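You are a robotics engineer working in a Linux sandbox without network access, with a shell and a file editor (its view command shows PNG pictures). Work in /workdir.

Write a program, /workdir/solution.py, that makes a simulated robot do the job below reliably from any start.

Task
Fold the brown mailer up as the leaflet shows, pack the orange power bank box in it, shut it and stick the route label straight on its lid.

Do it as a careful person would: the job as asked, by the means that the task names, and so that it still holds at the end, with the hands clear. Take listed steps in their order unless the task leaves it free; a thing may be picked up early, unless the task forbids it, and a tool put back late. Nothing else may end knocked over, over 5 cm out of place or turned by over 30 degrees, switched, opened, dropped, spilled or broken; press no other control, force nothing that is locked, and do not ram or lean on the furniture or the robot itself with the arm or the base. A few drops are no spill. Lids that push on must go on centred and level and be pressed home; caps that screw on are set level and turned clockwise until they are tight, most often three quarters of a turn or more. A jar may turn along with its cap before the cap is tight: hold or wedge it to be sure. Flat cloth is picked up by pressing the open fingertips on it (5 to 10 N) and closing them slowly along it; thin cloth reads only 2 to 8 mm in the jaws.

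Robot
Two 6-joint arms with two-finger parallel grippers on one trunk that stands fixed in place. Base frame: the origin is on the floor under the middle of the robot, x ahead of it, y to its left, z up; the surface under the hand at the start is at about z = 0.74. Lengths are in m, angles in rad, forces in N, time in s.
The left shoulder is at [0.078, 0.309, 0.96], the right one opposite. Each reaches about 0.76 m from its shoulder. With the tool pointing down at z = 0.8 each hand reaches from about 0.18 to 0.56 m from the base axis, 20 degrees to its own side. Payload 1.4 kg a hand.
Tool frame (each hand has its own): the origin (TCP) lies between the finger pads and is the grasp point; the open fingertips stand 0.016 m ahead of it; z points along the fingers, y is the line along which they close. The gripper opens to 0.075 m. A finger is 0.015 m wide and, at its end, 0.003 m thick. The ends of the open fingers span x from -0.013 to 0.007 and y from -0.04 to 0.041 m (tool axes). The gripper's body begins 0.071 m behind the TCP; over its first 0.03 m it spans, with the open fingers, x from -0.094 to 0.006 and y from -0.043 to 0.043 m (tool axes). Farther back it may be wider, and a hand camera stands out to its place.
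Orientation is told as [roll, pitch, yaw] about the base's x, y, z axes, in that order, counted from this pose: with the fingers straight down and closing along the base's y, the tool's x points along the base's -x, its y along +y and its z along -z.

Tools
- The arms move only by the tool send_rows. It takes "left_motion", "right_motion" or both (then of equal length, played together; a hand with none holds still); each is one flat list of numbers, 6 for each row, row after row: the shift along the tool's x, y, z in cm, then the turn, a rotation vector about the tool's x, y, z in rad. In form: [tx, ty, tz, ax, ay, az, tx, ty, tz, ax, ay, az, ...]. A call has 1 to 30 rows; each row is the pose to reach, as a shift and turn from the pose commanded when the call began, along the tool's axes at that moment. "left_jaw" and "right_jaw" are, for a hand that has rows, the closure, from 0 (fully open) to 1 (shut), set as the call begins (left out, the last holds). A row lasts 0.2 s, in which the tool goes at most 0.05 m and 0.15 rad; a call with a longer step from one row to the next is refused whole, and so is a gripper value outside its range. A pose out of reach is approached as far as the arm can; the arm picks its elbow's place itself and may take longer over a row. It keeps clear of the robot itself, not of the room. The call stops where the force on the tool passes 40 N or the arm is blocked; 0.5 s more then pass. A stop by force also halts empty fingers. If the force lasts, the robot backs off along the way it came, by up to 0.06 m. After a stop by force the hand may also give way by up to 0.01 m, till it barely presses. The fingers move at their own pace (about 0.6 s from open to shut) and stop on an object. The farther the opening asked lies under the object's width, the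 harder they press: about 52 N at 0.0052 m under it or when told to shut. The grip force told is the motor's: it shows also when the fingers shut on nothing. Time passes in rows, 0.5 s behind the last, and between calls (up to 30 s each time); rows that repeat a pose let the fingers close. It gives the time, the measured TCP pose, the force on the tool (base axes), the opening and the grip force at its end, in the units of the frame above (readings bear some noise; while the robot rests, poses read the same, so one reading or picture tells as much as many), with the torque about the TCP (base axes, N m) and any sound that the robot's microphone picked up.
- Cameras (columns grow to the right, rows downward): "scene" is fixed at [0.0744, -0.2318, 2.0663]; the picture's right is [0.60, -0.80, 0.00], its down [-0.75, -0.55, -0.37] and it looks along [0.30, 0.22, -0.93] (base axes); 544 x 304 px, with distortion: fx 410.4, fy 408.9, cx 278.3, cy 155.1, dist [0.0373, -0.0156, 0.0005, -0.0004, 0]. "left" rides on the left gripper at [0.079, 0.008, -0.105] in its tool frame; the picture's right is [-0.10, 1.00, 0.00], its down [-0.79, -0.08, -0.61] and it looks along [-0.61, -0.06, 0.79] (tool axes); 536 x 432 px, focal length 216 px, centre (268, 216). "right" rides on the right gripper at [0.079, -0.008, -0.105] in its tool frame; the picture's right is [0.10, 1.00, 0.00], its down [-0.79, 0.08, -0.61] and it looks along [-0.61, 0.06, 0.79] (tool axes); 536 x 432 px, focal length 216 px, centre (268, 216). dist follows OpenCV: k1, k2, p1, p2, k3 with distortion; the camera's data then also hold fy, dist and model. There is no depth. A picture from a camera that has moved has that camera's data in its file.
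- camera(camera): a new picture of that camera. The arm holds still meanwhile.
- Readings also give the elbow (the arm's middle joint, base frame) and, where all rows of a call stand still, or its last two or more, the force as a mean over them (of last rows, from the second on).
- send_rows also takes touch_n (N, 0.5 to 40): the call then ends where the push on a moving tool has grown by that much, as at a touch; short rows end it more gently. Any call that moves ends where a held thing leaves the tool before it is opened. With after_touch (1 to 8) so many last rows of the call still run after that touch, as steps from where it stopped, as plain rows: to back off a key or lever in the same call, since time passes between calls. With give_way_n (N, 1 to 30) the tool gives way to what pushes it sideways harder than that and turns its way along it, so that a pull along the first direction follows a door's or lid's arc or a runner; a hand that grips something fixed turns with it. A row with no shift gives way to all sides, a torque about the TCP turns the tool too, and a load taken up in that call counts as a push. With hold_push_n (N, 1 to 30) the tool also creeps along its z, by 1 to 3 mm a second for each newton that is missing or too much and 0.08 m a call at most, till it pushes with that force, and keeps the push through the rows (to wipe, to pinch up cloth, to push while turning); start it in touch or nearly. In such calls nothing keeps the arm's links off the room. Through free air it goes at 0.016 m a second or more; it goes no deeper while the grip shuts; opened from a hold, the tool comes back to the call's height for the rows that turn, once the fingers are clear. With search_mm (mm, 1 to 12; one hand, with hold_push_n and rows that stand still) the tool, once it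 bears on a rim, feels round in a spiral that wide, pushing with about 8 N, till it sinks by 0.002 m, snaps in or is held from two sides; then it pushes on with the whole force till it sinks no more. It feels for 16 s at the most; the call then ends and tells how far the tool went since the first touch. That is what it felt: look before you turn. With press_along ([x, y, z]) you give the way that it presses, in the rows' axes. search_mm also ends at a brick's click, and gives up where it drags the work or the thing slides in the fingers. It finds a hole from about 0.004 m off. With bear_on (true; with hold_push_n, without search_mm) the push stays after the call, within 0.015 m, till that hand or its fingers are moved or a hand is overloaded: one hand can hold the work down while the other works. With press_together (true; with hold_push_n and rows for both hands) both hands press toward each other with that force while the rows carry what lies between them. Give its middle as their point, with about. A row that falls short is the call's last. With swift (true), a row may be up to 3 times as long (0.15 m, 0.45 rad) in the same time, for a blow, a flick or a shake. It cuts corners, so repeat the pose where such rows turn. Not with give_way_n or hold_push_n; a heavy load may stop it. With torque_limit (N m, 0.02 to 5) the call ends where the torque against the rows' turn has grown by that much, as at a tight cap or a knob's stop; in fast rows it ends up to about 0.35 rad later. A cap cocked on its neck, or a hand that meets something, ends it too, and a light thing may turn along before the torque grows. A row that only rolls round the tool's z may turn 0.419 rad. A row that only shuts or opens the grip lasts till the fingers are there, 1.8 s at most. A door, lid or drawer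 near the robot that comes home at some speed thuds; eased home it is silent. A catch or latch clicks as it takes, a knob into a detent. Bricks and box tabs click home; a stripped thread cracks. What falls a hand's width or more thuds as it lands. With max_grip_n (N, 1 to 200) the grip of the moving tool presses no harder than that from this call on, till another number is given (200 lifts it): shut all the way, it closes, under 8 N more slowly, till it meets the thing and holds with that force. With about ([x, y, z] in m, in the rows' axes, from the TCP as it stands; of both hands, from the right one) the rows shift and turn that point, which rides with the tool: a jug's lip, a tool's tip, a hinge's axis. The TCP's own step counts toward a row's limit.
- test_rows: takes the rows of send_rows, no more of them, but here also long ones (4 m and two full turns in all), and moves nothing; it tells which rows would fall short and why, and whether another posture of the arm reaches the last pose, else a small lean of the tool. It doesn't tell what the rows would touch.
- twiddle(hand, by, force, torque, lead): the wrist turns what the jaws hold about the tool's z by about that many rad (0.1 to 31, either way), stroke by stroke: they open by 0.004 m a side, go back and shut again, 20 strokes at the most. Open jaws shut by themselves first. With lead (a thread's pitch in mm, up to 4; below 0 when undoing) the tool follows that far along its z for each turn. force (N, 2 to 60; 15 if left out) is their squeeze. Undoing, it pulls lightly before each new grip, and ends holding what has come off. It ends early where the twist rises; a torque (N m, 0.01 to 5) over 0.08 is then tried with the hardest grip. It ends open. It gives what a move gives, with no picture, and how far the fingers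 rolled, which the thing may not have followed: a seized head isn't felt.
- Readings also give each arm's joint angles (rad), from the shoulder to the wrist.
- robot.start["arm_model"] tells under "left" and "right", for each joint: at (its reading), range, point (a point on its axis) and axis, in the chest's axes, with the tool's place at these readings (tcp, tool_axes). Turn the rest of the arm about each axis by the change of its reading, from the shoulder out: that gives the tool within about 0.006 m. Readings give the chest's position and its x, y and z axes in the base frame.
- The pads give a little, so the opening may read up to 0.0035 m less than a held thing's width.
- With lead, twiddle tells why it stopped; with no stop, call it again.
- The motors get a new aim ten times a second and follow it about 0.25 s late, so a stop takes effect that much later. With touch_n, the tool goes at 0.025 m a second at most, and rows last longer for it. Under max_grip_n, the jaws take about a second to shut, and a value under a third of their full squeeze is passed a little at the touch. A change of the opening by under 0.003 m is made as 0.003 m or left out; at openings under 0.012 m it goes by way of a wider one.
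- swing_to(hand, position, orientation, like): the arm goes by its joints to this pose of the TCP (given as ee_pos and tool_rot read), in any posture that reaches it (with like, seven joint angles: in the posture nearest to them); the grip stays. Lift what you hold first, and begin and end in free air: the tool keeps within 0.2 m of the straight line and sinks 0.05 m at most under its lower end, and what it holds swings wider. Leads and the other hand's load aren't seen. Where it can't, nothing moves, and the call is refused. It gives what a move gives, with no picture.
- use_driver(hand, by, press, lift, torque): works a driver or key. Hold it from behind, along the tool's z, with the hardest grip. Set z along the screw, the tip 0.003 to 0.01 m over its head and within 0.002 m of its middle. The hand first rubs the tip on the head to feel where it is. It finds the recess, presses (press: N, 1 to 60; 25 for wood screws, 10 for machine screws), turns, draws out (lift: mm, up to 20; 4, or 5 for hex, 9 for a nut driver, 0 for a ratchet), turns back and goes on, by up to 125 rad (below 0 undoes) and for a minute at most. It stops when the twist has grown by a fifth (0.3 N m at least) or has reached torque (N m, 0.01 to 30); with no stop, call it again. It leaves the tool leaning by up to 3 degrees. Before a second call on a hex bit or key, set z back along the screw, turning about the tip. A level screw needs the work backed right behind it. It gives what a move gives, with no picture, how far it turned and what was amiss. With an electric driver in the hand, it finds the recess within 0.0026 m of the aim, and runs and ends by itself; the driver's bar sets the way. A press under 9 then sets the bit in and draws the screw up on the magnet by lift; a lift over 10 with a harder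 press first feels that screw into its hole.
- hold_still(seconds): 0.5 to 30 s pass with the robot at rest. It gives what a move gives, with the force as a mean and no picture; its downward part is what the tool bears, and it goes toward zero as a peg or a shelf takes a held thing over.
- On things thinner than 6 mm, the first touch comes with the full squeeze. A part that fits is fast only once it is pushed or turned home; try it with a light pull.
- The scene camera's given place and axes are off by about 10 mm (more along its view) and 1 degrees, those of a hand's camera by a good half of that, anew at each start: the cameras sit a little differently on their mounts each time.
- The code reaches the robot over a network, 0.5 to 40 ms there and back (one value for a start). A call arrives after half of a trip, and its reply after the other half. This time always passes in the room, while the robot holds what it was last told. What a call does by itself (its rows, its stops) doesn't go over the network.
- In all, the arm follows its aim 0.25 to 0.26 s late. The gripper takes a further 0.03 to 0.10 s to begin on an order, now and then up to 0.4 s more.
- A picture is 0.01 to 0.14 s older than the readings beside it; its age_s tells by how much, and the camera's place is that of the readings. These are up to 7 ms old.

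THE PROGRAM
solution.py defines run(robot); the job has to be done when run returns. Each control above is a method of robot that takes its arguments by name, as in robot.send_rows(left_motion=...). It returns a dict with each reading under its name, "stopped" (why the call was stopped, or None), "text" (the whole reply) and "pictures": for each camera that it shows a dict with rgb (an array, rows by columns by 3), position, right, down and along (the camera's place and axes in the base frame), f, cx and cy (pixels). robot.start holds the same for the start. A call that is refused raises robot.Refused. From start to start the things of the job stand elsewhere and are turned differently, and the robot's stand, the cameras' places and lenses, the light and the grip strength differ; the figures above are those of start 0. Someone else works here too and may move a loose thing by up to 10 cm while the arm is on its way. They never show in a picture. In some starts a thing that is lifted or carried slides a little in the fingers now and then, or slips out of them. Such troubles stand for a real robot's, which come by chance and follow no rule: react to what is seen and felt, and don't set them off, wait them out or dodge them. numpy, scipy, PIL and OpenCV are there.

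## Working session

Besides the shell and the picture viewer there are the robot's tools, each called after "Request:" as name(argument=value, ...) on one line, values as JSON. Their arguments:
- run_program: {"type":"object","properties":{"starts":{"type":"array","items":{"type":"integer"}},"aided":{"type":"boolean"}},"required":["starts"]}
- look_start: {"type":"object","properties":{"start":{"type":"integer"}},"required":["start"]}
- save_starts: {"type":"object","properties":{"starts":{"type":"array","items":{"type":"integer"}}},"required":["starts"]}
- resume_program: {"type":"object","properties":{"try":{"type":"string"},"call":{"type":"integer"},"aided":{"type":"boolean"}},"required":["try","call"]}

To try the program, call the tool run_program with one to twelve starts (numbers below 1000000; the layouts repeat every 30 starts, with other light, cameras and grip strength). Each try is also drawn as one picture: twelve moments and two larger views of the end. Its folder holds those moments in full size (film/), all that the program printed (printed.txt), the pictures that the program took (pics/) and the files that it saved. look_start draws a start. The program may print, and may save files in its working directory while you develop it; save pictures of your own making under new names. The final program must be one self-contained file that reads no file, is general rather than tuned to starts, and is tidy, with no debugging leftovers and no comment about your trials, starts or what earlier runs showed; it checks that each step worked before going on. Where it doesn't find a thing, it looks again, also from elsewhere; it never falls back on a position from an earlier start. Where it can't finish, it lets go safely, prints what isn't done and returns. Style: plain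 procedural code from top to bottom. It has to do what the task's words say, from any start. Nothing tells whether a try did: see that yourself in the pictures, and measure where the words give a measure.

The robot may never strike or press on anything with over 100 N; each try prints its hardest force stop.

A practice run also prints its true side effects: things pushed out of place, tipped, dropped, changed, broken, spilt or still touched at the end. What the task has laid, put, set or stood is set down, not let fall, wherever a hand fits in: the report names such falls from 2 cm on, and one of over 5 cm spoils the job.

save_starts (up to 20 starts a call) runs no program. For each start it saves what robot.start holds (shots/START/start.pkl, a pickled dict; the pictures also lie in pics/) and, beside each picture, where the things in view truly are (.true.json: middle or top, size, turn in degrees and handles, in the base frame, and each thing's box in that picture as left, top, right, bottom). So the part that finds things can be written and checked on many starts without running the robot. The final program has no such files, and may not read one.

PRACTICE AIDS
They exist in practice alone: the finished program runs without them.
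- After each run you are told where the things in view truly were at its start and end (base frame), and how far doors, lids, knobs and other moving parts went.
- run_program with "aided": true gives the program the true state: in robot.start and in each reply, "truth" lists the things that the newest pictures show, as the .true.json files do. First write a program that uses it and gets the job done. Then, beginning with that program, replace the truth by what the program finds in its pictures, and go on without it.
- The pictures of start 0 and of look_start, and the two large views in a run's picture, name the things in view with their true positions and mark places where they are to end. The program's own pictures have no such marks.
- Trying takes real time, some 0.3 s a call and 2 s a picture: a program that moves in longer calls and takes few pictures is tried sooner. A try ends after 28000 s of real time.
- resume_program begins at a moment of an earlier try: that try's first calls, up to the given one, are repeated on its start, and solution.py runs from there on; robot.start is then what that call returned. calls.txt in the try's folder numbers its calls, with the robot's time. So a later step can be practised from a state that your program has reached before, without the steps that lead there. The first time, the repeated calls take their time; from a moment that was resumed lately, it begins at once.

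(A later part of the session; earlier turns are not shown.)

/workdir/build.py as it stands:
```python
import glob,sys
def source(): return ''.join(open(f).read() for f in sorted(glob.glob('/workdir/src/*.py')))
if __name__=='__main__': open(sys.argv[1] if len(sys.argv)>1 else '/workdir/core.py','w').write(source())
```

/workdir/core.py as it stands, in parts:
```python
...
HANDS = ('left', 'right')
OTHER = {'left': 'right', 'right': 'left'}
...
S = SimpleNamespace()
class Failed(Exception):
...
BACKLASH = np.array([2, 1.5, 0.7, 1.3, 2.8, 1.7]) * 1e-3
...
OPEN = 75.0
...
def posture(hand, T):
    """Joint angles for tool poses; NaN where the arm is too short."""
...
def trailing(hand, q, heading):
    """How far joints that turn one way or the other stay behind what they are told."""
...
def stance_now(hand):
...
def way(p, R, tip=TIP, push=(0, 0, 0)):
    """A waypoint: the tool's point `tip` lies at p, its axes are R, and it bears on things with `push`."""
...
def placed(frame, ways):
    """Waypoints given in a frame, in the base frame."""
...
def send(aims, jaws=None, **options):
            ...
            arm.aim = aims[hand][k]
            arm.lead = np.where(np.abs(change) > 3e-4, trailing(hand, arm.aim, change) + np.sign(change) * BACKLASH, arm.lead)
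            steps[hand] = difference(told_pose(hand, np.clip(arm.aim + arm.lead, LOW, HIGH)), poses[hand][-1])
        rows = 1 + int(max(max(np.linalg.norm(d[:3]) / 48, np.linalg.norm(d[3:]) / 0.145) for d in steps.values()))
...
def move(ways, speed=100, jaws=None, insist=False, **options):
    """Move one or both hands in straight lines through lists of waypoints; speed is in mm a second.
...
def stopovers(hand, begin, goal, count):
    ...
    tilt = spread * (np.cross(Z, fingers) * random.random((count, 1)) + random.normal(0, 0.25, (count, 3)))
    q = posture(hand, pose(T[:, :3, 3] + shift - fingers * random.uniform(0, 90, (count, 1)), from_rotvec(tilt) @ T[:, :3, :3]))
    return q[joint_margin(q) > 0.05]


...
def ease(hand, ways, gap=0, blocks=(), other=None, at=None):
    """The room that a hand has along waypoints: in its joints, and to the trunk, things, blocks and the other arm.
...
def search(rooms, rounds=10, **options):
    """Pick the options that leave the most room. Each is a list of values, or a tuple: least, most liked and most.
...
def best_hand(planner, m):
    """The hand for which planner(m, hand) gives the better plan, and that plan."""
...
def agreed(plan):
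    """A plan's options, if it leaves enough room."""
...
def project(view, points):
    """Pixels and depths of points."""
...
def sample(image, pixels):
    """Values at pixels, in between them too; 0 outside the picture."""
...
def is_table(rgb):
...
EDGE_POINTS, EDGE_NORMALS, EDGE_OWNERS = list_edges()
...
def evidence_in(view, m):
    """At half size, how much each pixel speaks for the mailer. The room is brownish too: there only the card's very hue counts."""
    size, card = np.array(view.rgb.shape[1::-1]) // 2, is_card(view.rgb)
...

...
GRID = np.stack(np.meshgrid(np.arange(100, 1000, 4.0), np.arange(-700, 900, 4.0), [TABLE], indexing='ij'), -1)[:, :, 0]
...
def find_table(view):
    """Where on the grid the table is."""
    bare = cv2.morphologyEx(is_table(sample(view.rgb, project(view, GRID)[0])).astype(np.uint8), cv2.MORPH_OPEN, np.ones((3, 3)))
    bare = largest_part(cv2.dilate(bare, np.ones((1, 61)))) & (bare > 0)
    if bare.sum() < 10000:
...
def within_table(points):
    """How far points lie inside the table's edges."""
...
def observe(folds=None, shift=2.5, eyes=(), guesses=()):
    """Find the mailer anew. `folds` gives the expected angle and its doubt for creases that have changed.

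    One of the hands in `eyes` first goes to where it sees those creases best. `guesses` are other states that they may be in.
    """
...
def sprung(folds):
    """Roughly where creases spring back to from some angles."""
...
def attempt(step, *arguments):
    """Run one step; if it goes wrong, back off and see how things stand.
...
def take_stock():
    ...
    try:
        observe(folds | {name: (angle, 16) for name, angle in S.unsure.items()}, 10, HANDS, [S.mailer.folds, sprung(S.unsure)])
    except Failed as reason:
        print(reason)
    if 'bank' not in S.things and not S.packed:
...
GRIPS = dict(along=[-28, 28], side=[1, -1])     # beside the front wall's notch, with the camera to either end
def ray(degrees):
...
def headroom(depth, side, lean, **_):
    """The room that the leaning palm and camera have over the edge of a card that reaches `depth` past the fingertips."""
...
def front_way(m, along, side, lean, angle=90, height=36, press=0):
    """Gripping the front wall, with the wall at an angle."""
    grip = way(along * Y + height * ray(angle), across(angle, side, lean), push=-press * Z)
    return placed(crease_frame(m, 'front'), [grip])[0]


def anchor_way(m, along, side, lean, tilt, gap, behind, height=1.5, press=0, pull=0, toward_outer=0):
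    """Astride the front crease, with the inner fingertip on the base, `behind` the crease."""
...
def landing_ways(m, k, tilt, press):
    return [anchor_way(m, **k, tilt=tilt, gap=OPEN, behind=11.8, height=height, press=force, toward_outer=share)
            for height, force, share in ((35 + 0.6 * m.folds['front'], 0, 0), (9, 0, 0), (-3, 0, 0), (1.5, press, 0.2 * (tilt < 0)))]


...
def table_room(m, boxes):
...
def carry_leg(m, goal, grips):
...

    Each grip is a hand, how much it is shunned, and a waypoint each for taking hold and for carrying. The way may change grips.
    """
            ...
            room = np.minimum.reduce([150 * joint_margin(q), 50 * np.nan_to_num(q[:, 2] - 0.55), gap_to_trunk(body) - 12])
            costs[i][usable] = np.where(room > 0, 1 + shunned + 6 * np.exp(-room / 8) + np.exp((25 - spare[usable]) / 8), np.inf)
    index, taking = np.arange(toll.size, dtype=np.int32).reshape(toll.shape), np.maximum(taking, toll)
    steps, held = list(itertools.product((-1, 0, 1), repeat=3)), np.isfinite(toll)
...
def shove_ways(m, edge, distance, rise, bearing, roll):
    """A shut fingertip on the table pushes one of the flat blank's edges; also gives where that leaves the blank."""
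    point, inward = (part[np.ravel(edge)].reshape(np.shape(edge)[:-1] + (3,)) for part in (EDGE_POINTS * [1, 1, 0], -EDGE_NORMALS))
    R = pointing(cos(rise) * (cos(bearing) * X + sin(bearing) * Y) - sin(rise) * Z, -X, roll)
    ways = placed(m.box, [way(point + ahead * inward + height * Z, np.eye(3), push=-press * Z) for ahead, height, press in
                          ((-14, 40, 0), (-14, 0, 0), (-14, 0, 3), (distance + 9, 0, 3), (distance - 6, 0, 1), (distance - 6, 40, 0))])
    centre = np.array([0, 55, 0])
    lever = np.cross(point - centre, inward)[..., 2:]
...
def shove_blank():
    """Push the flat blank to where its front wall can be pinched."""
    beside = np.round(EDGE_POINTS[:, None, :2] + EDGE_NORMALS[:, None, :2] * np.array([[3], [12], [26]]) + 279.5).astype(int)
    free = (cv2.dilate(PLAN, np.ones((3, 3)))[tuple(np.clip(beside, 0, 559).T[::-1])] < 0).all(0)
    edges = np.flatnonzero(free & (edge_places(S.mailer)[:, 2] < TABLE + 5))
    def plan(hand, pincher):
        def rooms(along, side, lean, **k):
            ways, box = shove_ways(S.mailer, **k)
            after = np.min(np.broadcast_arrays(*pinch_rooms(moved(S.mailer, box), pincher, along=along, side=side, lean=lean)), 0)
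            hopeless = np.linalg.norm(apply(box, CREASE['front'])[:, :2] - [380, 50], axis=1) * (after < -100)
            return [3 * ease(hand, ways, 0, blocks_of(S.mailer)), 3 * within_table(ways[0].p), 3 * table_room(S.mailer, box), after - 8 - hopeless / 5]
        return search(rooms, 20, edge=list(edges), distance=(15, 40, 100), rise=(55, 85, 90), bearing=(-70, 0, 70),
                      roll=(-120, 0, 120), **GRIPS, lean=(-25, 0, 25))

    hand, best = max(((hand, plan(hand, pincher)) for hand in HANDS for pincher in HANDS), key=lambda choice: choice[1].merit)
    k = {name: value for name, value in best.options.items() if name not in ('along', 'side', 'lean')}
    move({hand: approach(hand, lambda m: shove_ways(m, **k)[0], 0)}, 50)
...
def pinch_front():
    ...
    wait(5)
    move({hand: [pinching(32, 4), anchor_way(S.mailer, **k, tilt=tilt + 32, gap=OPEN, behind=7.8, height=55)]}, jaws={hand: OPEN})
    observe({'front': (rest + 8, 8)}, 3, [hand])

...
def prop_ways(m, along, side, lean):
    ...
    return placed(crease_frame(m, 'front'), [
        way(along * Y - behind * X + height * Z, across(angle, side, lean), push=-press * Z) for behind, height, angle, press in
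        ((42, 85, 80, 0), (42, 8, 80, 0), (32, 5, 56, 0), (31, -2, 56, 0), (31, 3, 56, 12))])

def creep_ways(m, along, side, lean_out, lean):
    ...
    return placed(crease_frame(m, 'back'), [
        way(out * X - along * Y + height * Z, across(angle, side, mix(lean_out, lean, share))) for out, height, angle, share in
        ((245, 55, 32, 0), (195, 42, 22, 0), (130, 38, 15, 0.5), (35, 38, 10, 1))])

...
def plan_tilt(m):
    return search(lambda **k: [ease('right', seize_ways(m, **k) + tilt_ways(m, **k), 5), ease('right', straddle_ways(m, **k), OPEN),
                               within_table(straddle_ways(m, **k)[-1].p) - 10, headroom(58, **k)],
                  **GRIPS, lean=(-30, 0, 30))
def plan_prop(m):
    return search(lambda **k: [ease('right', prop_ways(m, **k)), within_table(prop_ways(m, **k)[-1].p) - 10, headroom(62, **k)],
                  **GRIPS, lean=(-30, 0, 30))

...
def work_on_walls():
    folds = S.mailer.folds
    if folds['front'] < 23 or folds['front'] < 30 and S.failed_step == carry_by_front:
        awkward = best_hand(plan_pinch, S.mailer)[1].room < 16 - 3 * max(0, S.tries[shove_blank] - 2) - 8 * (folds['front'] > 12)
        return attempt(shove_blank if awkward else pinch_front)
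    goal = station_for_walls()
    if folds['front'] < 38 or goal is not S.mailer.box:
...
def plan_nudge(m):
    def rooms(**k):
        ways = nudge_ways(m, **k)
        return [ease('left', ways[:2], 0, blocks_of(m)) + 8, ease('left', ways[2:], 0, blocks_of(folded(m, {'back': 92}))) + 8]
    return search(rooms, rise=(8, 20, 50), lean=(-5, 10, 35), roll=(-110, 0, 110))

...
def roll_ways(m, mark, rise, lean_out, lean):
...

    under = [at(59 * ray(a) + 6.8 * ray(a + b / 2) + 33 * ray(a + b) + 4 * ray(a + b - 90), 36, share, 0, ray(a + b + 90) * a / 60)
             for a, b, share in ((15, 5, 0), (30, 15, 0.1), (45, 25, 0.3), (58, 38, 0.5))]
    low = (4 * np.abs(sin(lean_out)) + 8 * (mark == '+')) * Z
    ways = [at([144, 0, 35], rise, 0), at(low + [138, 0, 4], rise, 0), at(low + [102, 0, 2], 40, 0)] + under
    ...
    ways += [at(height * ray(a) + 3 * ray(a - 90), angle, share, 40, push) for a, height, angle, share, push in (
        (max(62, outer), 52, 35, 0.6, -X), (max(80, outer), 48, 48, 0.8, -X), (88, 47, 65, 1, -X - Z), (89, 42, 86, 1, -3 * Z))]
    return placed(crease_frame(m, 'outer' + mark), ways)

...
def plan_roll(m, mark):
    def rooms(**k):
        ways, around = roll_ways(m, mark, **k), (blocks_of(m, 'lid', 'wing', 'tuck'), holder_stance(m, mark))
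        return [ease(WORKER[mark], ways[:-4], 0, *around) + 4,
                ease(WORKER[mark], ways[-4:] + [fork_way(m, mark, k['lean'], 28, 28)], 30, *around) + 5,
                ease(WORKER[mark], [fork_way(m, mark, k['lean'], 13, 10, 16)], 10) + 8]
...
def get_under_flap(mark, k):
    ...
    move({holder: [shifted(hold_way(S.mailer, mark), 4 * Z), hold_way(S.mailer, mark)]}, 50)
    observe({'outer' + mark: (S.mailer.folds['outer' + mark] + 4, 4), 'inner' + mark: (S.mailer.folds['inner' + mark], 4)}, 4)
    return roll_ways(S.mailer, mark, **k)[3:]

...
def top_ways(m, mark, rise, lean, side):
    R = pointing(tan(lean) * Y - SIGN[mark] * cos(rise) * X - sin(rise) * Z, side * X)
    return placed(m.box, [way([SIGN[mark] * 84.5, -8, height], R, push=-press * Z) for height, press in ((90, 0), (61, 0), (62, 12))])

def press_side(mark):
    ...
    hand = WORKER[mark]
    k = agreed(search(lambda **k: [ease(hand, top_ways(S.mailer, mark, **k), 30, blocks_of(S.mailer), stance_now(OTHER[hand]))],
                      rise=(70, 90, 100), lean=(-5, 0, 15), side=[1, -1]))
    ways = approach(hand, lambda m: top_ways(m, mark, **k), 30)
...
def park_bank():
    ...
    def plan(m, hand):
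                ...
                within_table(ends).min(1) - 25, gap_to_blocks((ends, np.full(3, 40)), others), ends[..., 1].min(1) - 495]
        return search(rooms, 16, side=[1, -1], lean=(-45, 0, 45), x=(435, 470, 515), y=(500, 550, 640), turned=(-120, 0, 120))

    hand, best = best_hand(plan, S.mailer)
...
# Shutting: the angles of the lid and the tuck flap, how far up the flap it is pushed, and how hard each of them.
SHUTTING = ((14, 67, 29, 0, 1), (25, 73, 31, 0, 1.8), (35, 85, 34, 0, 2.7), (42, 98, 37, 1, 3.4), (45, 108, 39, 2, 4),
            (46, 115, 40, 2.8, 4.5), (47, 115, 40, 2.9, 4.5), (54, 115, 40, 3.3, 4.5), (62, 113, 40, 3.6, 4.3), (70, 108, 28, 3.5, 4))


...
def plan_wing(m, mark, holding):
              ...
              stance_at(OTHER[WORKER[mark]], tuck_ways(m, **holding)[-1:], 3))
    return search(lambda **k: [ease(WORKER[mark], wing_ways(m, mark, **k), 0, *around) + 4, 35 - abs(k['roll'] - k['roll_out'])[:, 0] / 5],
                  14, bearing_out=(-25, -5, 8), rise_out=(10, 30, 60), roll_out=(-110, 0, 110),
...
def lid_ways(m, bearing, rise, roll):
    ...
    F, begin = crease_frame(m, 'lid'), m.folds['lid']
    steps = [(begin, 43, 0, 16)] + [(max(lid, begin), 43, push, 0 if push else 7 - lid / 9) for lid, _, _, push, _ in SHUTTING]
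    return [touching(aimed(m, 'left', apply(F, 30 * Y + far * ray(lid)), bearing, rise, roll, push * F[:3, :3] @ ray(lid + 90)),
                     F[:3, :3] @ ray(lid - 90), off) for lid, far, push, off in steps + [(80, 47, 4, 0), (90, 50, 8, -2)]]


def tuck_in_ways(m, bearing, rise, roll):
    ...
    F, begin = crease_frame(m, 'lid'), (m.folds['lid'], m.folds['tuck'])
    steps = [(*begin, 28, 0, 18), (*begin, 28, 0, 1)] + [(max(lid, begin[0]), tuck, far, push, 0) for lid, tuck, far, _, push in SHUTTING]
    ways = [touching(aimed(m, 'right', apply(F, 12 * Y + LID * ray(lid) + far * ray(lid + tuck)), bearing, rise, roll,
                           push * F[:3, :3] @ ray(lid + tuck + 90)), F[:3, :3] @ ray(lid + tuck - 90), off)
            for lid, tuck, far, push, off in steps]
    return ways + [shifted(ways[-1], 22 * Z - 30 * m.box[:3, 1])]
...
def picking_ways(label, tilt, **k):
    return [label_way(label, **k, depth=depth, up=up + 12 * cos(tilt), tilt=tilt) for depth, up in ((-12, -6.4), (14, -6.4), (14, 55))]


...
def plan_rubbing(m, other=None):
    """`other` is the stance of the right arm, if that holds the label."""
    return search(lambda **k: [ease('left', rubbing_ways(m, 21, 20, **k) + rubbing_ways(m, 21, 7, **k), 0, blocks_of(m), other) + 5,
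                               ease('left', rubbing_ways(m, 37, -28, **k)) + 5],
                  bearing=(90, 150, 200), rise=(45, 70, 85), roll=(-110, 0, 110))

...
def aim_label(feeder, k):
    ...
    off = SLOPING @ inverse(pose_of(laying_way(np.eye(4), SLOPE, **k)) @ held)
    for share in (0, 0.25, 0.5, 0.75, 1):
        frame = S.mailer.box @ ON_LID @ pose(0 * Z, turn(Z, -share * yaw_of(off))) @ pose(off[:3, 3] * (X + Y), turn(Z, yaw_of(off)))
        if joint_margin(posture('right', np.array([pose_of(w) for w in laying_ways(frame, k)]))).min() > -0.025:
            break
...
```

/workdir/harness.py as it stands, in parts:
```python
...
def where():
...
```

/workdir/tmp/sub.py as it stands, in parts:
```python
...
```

```bash
cd /workdir && PYTHONPATH=tmp python - <<'E'
from sub import sub
sub('c_',("""            arm.lead = np.where(np.abs(change) > 3e-4, trailing(hand, arm.aim, change) + np.sign(change) * BACKLASH, arm.lead)
""","""            lead = trailing(hand, arm.aim, change) + np.sign(change) * BACKLASH
            arm.lead = np.where(np.abs(change) > 3e-4, lead, arm.lead)
"""),("""    q = posture(hand, pose(T[:, :3, 3] + shift - fingers * random.uniform(0, 90, (count, 1)), from_rotvec(tilt) @ T[:, :3, :3]))
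""","""    places = T[:, :3, 3] + shift - fingers * random.uniform(0, 90, (count, 1))
    q = posture(hand, pose(places, from_rotvec(tilt) @ T[:, :3, :3]))
"""))
sub('d_',("how much each pixel speaks for the mailer. The room is brownish too: there only the card's very hue counts.","how much each pixel speaks for the mailer. Off the table only the card's very hue counts."))
sub('e_',("""    bare = cv2.morphologyEx(is_table(sample(view.rgb, project(view, GRID)[0])).astype(np.uint8), cv2.MORPH_OPEN, np.ones((3, 3)))
""","""    bare = is_table(sample(view.rgb, project(view, GRID)[0])).astype(np.uint8)
    bare = cv2.morphologyEx(bare, cv2.MORPH_OPEN, np.ones((3, 3)))
"""))
sub('g_',("first goes to where it sees those creases best. `guesses` are other states that they may be in.","first goes to where it sees those creases best. `guesses` are other likely angles."),
("""    try:
        observe(folds | {name: (angle, 16) for name, angle in S.unsure.items()}, 10, HANDS, [S.mailer.folds, sprung(S.unsure)])
""","""    folds |= {name: (angle, 16) for name, angle in S.unsure.items()}
    try:
        observe(folds, 10, HANDS, [S.mailer.folds, sprung(S.unsure)])
"""))
sub('h_',("""    return [anchor_way(m, **k, tilt=tilt, gap=OPEN, behind=11.8, height=height, press=force, toward_outer=share)
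            for height, force, share in ((35 + 0.6 * m.folds['front'], 0, 0), (9, 0, 0), (-3, 0, 0), (1.5, press, 0.2 * (tilt < 0)))]
""","""    steps = (35 + 0.6 * m.folds['front'], 0, 0), (9, 0, 0), (-3, 0, 0), (1.5, press, 0.2 * (tilt < 0))
    return [anchor_way(m, **k, tilt=tilt, gap=OPEN, behind=11.8, height=height, press=force, toward_outer=share)
            for height, force, share in steps]
"""),("a waypoint each for taking hold and for carrying. The way may change grips.","a waypoint each for taking hold and for carrying."),
("""            costs[i][usable] = np.where(room > 0, 1 + shunned + 6 * np.exp(-room / 8) + np.exp((25 - spare[usable]) / 8), np.inf)
""","""            cramped = 6 * np.exp(-room / 8) + np.exp((25 - spare[usable]) / 8)
            costs[i][usable] = np.where(room > 0, 1 + shunned + cramped, np.inf)
"""),("""    point, inward = (part[np.ravel(edge)].reshape(np.shape(edge)[:-1] + (3,)) for part in (EDGE_POINTS * [1, 1, 0], -EDGE_NORMALS))
""","""    point, inward = (part[np.ravel(edge)].reshape(np.shape(edge)[:-1] + (3,))
                     for part in (EDGE_POINTS * [1, 1, 0], -EDGE_NORMALS))
"""),("""    ways = placed(m.box, [way(point + ahead * inward + height * Z, np.eye(3), push=-press * Z) for ahead, height, press in
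                          ((-14, 40, 0), (-14, 0, 0), (-14, 0, 3), (distance + 9, 0, 3), (distance - 6, 0, 1), (distance - 6, 40, 0))])
""","""    steps = (-14, 40, 0), (-14, 0, 0), (-14, 0, 3), (distance + 9, 0, 3), (distance - 6, 0, 1), (distance - 6, 40, 0)
    ways = placed(m.box, [way(point + ahead * inward + up * Z, np.eye(3), push=-press * Z) for ahead, up, press in steps])
"""),("""    beside = np.round(EDGE_POINTS[:, None, :2] + EDGE_NORMALS[:, None, :2] * np.array([[3], [12], [26]]) + 279.5).astype(int)
""","""    beside = np.round(EDGE_POINTS[:, None, :2] + EDGE_NORMALS[:, None, :2] * [[3], [12], [26]] + 279.5).astype(int)
"""),("""            after = np.min(np.broadcast_arrays(*pinch_rooms(moved(S.mailer, box), pincher, along=along, side=side, lean=lean)), 0)
""","""            after = pinch_rooms(moved(S.mailer, box), pincher, along=along, side=side, lean=lean)
            after = np.min(np.broadcast_arrays(*after), 0)
"""),("""3 * within_table(ways[0].p), 3 * table_room(S.mailer, box), after - 8 - hopeless / 5]""","""3 * within_table(ways[0].p),
                    3 * table_room(S.mailer, box), after - 8 - hopeless / 5]"""),
("""    hand, best = max(((hand, plan(hand, pincher)) for hand in HANDS for pincher in HANDS), key=lambda choice: choice[1].merit)
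""","""    choices = [(hand, plan(hand, pincher)) for hand in HANDS for pincher in HANDS]
    hand, best = max(choices, key=lambda choice: choice[1].merit)
"""))
sub('i_',("""    move({hand: [pinching(32, 4), anchor_way(S.mailer, **k, tilt=tilt + 32, gap=OPEN, behind=7.8, height=55)]}, jaws={hand: OPEN})
""","""    above = anchor_way(S.mailer, **k, tilt=tilt + 32, gap=OPEN, behind=7.8, height=55)
    move({hand: [pinching(32, 4), above]}, jaws={hand: OPEN})
"""),("""push=-press * Z) for behind, height, angle, press in
        ((42, 85, 80, 0),""","""push=-press * Z)
        for behind, height, angle, press in
        ((42, 85, 80, 0),"""),("""share))) for out, height, angle, share in
        ((245, 55""","""share)))
        for out, height, angle, share in ((245, 55"""),
("""tilt_ways(m, **k), 5), ease('right', straddle_ways(m, **k), OPEN),
                               within_table(straddle_ways(m, **k)[-1].p) - 10, headroom(58, **k)],""","""tilt_ways(m, **k), 5), headroom(58, **k),
                               ease('right', straddle_ways(m, **k), OPEN), within_table(straddle_ways(m, **k)[-1].p) - 10],"""),
("""within_table(prop_ways(m, **k)[-1].p) - 10, headroom(62, **k)],
                  **GRIPS,""","""within_table(prop_ways(m, **k)[-1].p) - 10,
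                               headroom(62, **k)], **GRIPS,"""),
("""        awkward = best_hand(plan_pinch, S.mailer)[1].room < 16 - 3 * max(0, S.tries[shove_blank] - 2) - 8 * (folds['front'] > 12)
        return attempt(shove_blank if awkward else pinch_front)
""","""        needed = 16 - 3 * max(0, S.tries[shove_blank] - 2) - 8 * (folds['front'] > 12)
        return attempt(shove_blank if best_hand(plan_pinch, S.mailer)[1].room < needed else pinch_front)
"""))
sub('j_',("""blocks_of(m)) + 8, ease('left', ways[2:]""","""blocks_of(m)) + 8,
                ease('left', ways[2:]"""),
("""4 * ray(a + b - 90), 36, share, 0, ray(a + b + 90) * a / 60)
""","""4 * ray(a + b - 90),
                36, share, 0, ray(a + b + 90) * a / 60)
"""),("""0.8, -X), (88, 47""","""0.8, -X),
        (88, 47"""),
("""    observe({'outer' + mark: (S.mailer.folds['outer' + mark] + 4, 4), 'inner' + mark: (S.mailer.folds['inner' + mark], 4)}, 4)
""","""    folds = S.mailer.folds
    observe({'outer' + mark: (folds['outer' + mark] + 4, 4), 'inner' + mark: (folds['inner' + mark], 4)}, 4)
"""),("""push=-press * Z) for height, press in ((90, 0)""","""push=-press * Z)
                          for height, press in ((90, 0)"""),
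("""    k = agreed(search(lambda **k: [ease(hand, top_ways(S.mailer, mark, **k), 30, blocks_of(S.mailer), stance_now(OTHER[hand]))],
""","""    around = blocks_of(S.mailer), stance_now(OTHER[hand])
    k = agreed(search(lambda **k: [ease(hand, top_ways(S.mailer, mark, **k), 30, *around)],
"""))
sub('k_',("""lean=(-45, 0, 45), x=(435""","""lean=(-45, 0, 45),
                      x=(435"""))
sub('l_',("""(42, 98, 37, 1, 3.4), (45, 108, 39, 2, 4),
            (46, 115, 40, 2.8, 4.5), (47, 115, 40, 2.9, 4.5), (54, 115, 40, 3.3, 4.5), (62,""","""(42, 98, 37, 1, 3.4),
            (45, 108, 39, 2, 4), (46, 115, 40, 2.8, 4.5), (47, 115, 40, 2.9, 4.5), (54, 115, 40, 3.3, 4.5),
            (62,"""),("""0, *around) + 4, 35 - abs""","""0, *around) + 4,
                               35 - abs"""),
("""    steps = [(begin, 43, 0, 16)] + [(max(lid, begin), 43, push, 0 if push else 7 - lid / 9) for lid, _, _, push, _ in SHUTTING]
    return [touching(aimed(m, 'left', apply(F, 30 * Y + far * ray(lid)), bearing, rise, roll, push * F[:3, :3] @ ray(lid + 90)),
                     F[:3, :3] @ ray(lid - 90), off) for lid, far, push, off in steps + [(80, 47, 4, 0), (90, 50, 8, -2)]]
""","""    steps = [(max(lid, begin), 43, push, 0 if push else 7 - lid / 9) for lid, _, _, push, _ in SHUTTING]
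    return [touching(aimed(m, 'left', apply(F, 30 * Y + far * ray(lid)), bearing, rise, roll,
                           push * F[:3, :3] @ ray(lid + 90)), F[:3, :3] @ ray(lid - 90), off)
            for lid, far, push, off in [(begin, 43, 0, 16), *steps, (80, 47, 4, 0), (90, 50, 8, -2)]]
"""),("""    steps = [(*begin, 28, 0, 18), (*begin, 28, 0, 1)] + [(max(lid, begin[0]), tuck, far, push, 0) for lid, tuck, far, _, push in SHUTTING]
""","""    steps = [(max(lid, begin[0]), tuck, far, push, 0) for lid, tuck, far, _, push in SHUTTING]
"""),("""            for lid, tuck, far, push, off in steps]""","""            for lid, tuck, far, push, off in [(*begin, 28, 0, 18), (*begin, 28, 0, 1), *steps]]"""))
sub('m_',("""tilt=tilt) for depth, up in""","""tilt=tilt)
            for depth, up in"""),
("""    return search(lambda **k: [ease('left', rubbing_ways(m, 21, 20, **k) + rubbing_ways(m, 21, 7, **k), 0, blocks_of(m), other) + 5,
                               ease('left', rubbing_ways(m, 37, -28, **k)) + 5],
                  bearing=""","""    def rooms(**k):
        return [ease('left', rubbing_ways(m, 21, 20, **k) + rubbing_ways(m, 21, 7, **k), 0, blocks_of(m), other) + 5,
                ease('left', rubbing_ways(m, 37, -28, **k)) + 5]
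    return search(rooms, bearing="""),
("""        frame = S.mailer.box @ ON_LID @ pose(0 * Z, turn(Z, -share * yaw_of(off))) @ pose(off[:3, 3] * (X + Y), turn(Z, yaw_of(off)))
""","""        frame = S.mailer.box @ ON_LID @ pose(0 * Z, turn(Z, -share * yaw_of(off))) @ level
"""),("""    for share in (0, 0.25, 0.5, 0.75, 1):
""","""    level = pose(off[:3, 3] * (X + Y), turn(Z, yaw_of(off)))
    for share in (0, 0.25, 0.5, 0.75, 1):       # of the turn that is left out, where the wrist cannot make all of it
"""))
E
python build.py; awk 'length>124{print FILENAME":"FNR":"length": "$0}' src/*.py; cat tmp/dryall.sh; timeout 550 bash tmp/dryall.sh 18 19 24 25 26 27 28 29 2>&1 | tail -40
```

```text
cd /workdir; python build.py
L=${@:-$(seq 0 29)}
printf '%s\n' $L | xargs -P2 -I{} sh -c 'timeout 300 python dry.py {} 2>&1 | grep -v Done | tail -5 > tmp/dry/{}.txt'
for n in $L; do cat tmp/dry/$n.txt; done | cut -c1-170
  ! 306 label_lid:2860>take_label>move right trunk 76 hands 407 things -15
325 The label lies 0 mm and 0 degrees off its place.
18 shbl cabyfr(410,60,0) cabyfr(410,-60,-85) cabyfr(410,100,-85) cabysi(410,160,-102) cabysi(425,110,-82) low: [] t=699 calls=330 cpu=62 mb=356
  ! 294 label_lid:2860>take_label>move right trunk 91 hands 216 things -31
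313 The label lies 0 mm and 0 degrees off its place.
19 cabyfr(410,60,0) cabyfr(390,40,-95) cabysi(410,200,-92) cabysi(425,130,-82) low: [] t=670 calls=318 cpu=54 mb=346
  ! 293 label_lid:2860>take_label>move right trunk 125 hands 473 things -12
313 The label lies 0 mm and 0 degrees off its place.
24 cabyfr(410,60,0) cabyfr(410,20,-85) cabysi(410,200,-92) cabysi(425,130,-82) low: [] t=694 calls=318 cpu=46 mb=346
  ! 228 fold_sides:2850>roll_side>move right trunk 117 hands 8 things 265
  ! 230 fold_sides:2850>roll_side>drive>move right trunk 114 hands 9 things 272
  ! 314 label_lid:2860>take_label>move right trunk 128 hands 525 things -18
332 The label lies 0 mm and 0 degrees off its place.
25 cabyfr(410,60,0) cabyfr(410,60,0) cabyfr(410,20,-85) cabysi(490,160,-92) cabysi(425,130,-82) low: [] t=698 calls=337 cpu=58 mb=346
  ! 83 fold_walls:2845>raise_back>drive>move left trunk 111 hands 7 things 189
  ! 85 fold_walls:2845>raise_back>move left trunk 103 hands 8 things 191
  ! 303 label_lid:2860>take_label>move right trunk 109 hands 559 things -28
323 The label lies 0 mm and 0 degrees off its place.
26 cabyfr(424,-50,28) cabyfr(390,60,0) cabyfr(410,100,-85) cabysi(410,160,-102) cabysi(445,130,-82) low: [] t=704 calls=328 cpu=88 mb=357
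  ! 293 label_lid:2860>take_label>move right trunk 59 hands 311 things -34
312 The label lies 0 mm and 0 degrees off its place.
27 cabyfr(410,60,0) cabyfr(410,20,-85) cabysi(410,220,-92) cabysi(425,130,-82) low: [] t=674 calls=317 cpu=60 mb=346
  ! 20 fold_walls:2845>pinch_front>move left trunk 133 hands -0 things 229
  ! 23 fold_walls:2845>pinch_front>take_best_view>travel left trunk 133 hands 7 things 269
  ! 327 label_lid:2860>take_label>move right trunk 98 hands 198 things -19
345 The label lies 0 mm and 0 degrees off its place.
28 shbl cabyfr(410,60,0) cabyfr(410,60,0) cabyfr(390,40,-95) cabyfr(430,100,-85) cabysi(410,160,-102) cabysi(425,110,-82) low: [] t=731 calls=350 cpu=66 mb=364
  ! 294 label_lid:2860>take_label>move right trunk 75 hands 246 things -25
312 The label lies 0 mm and 0 degrees off its place.
29 cabyfr(410,60,0) cabyfr(410,20,-85) cabysi(410,200,-92) cabysi(425,130,-82) low: [] t=679 calls=317 cpu=57 mb=347
```

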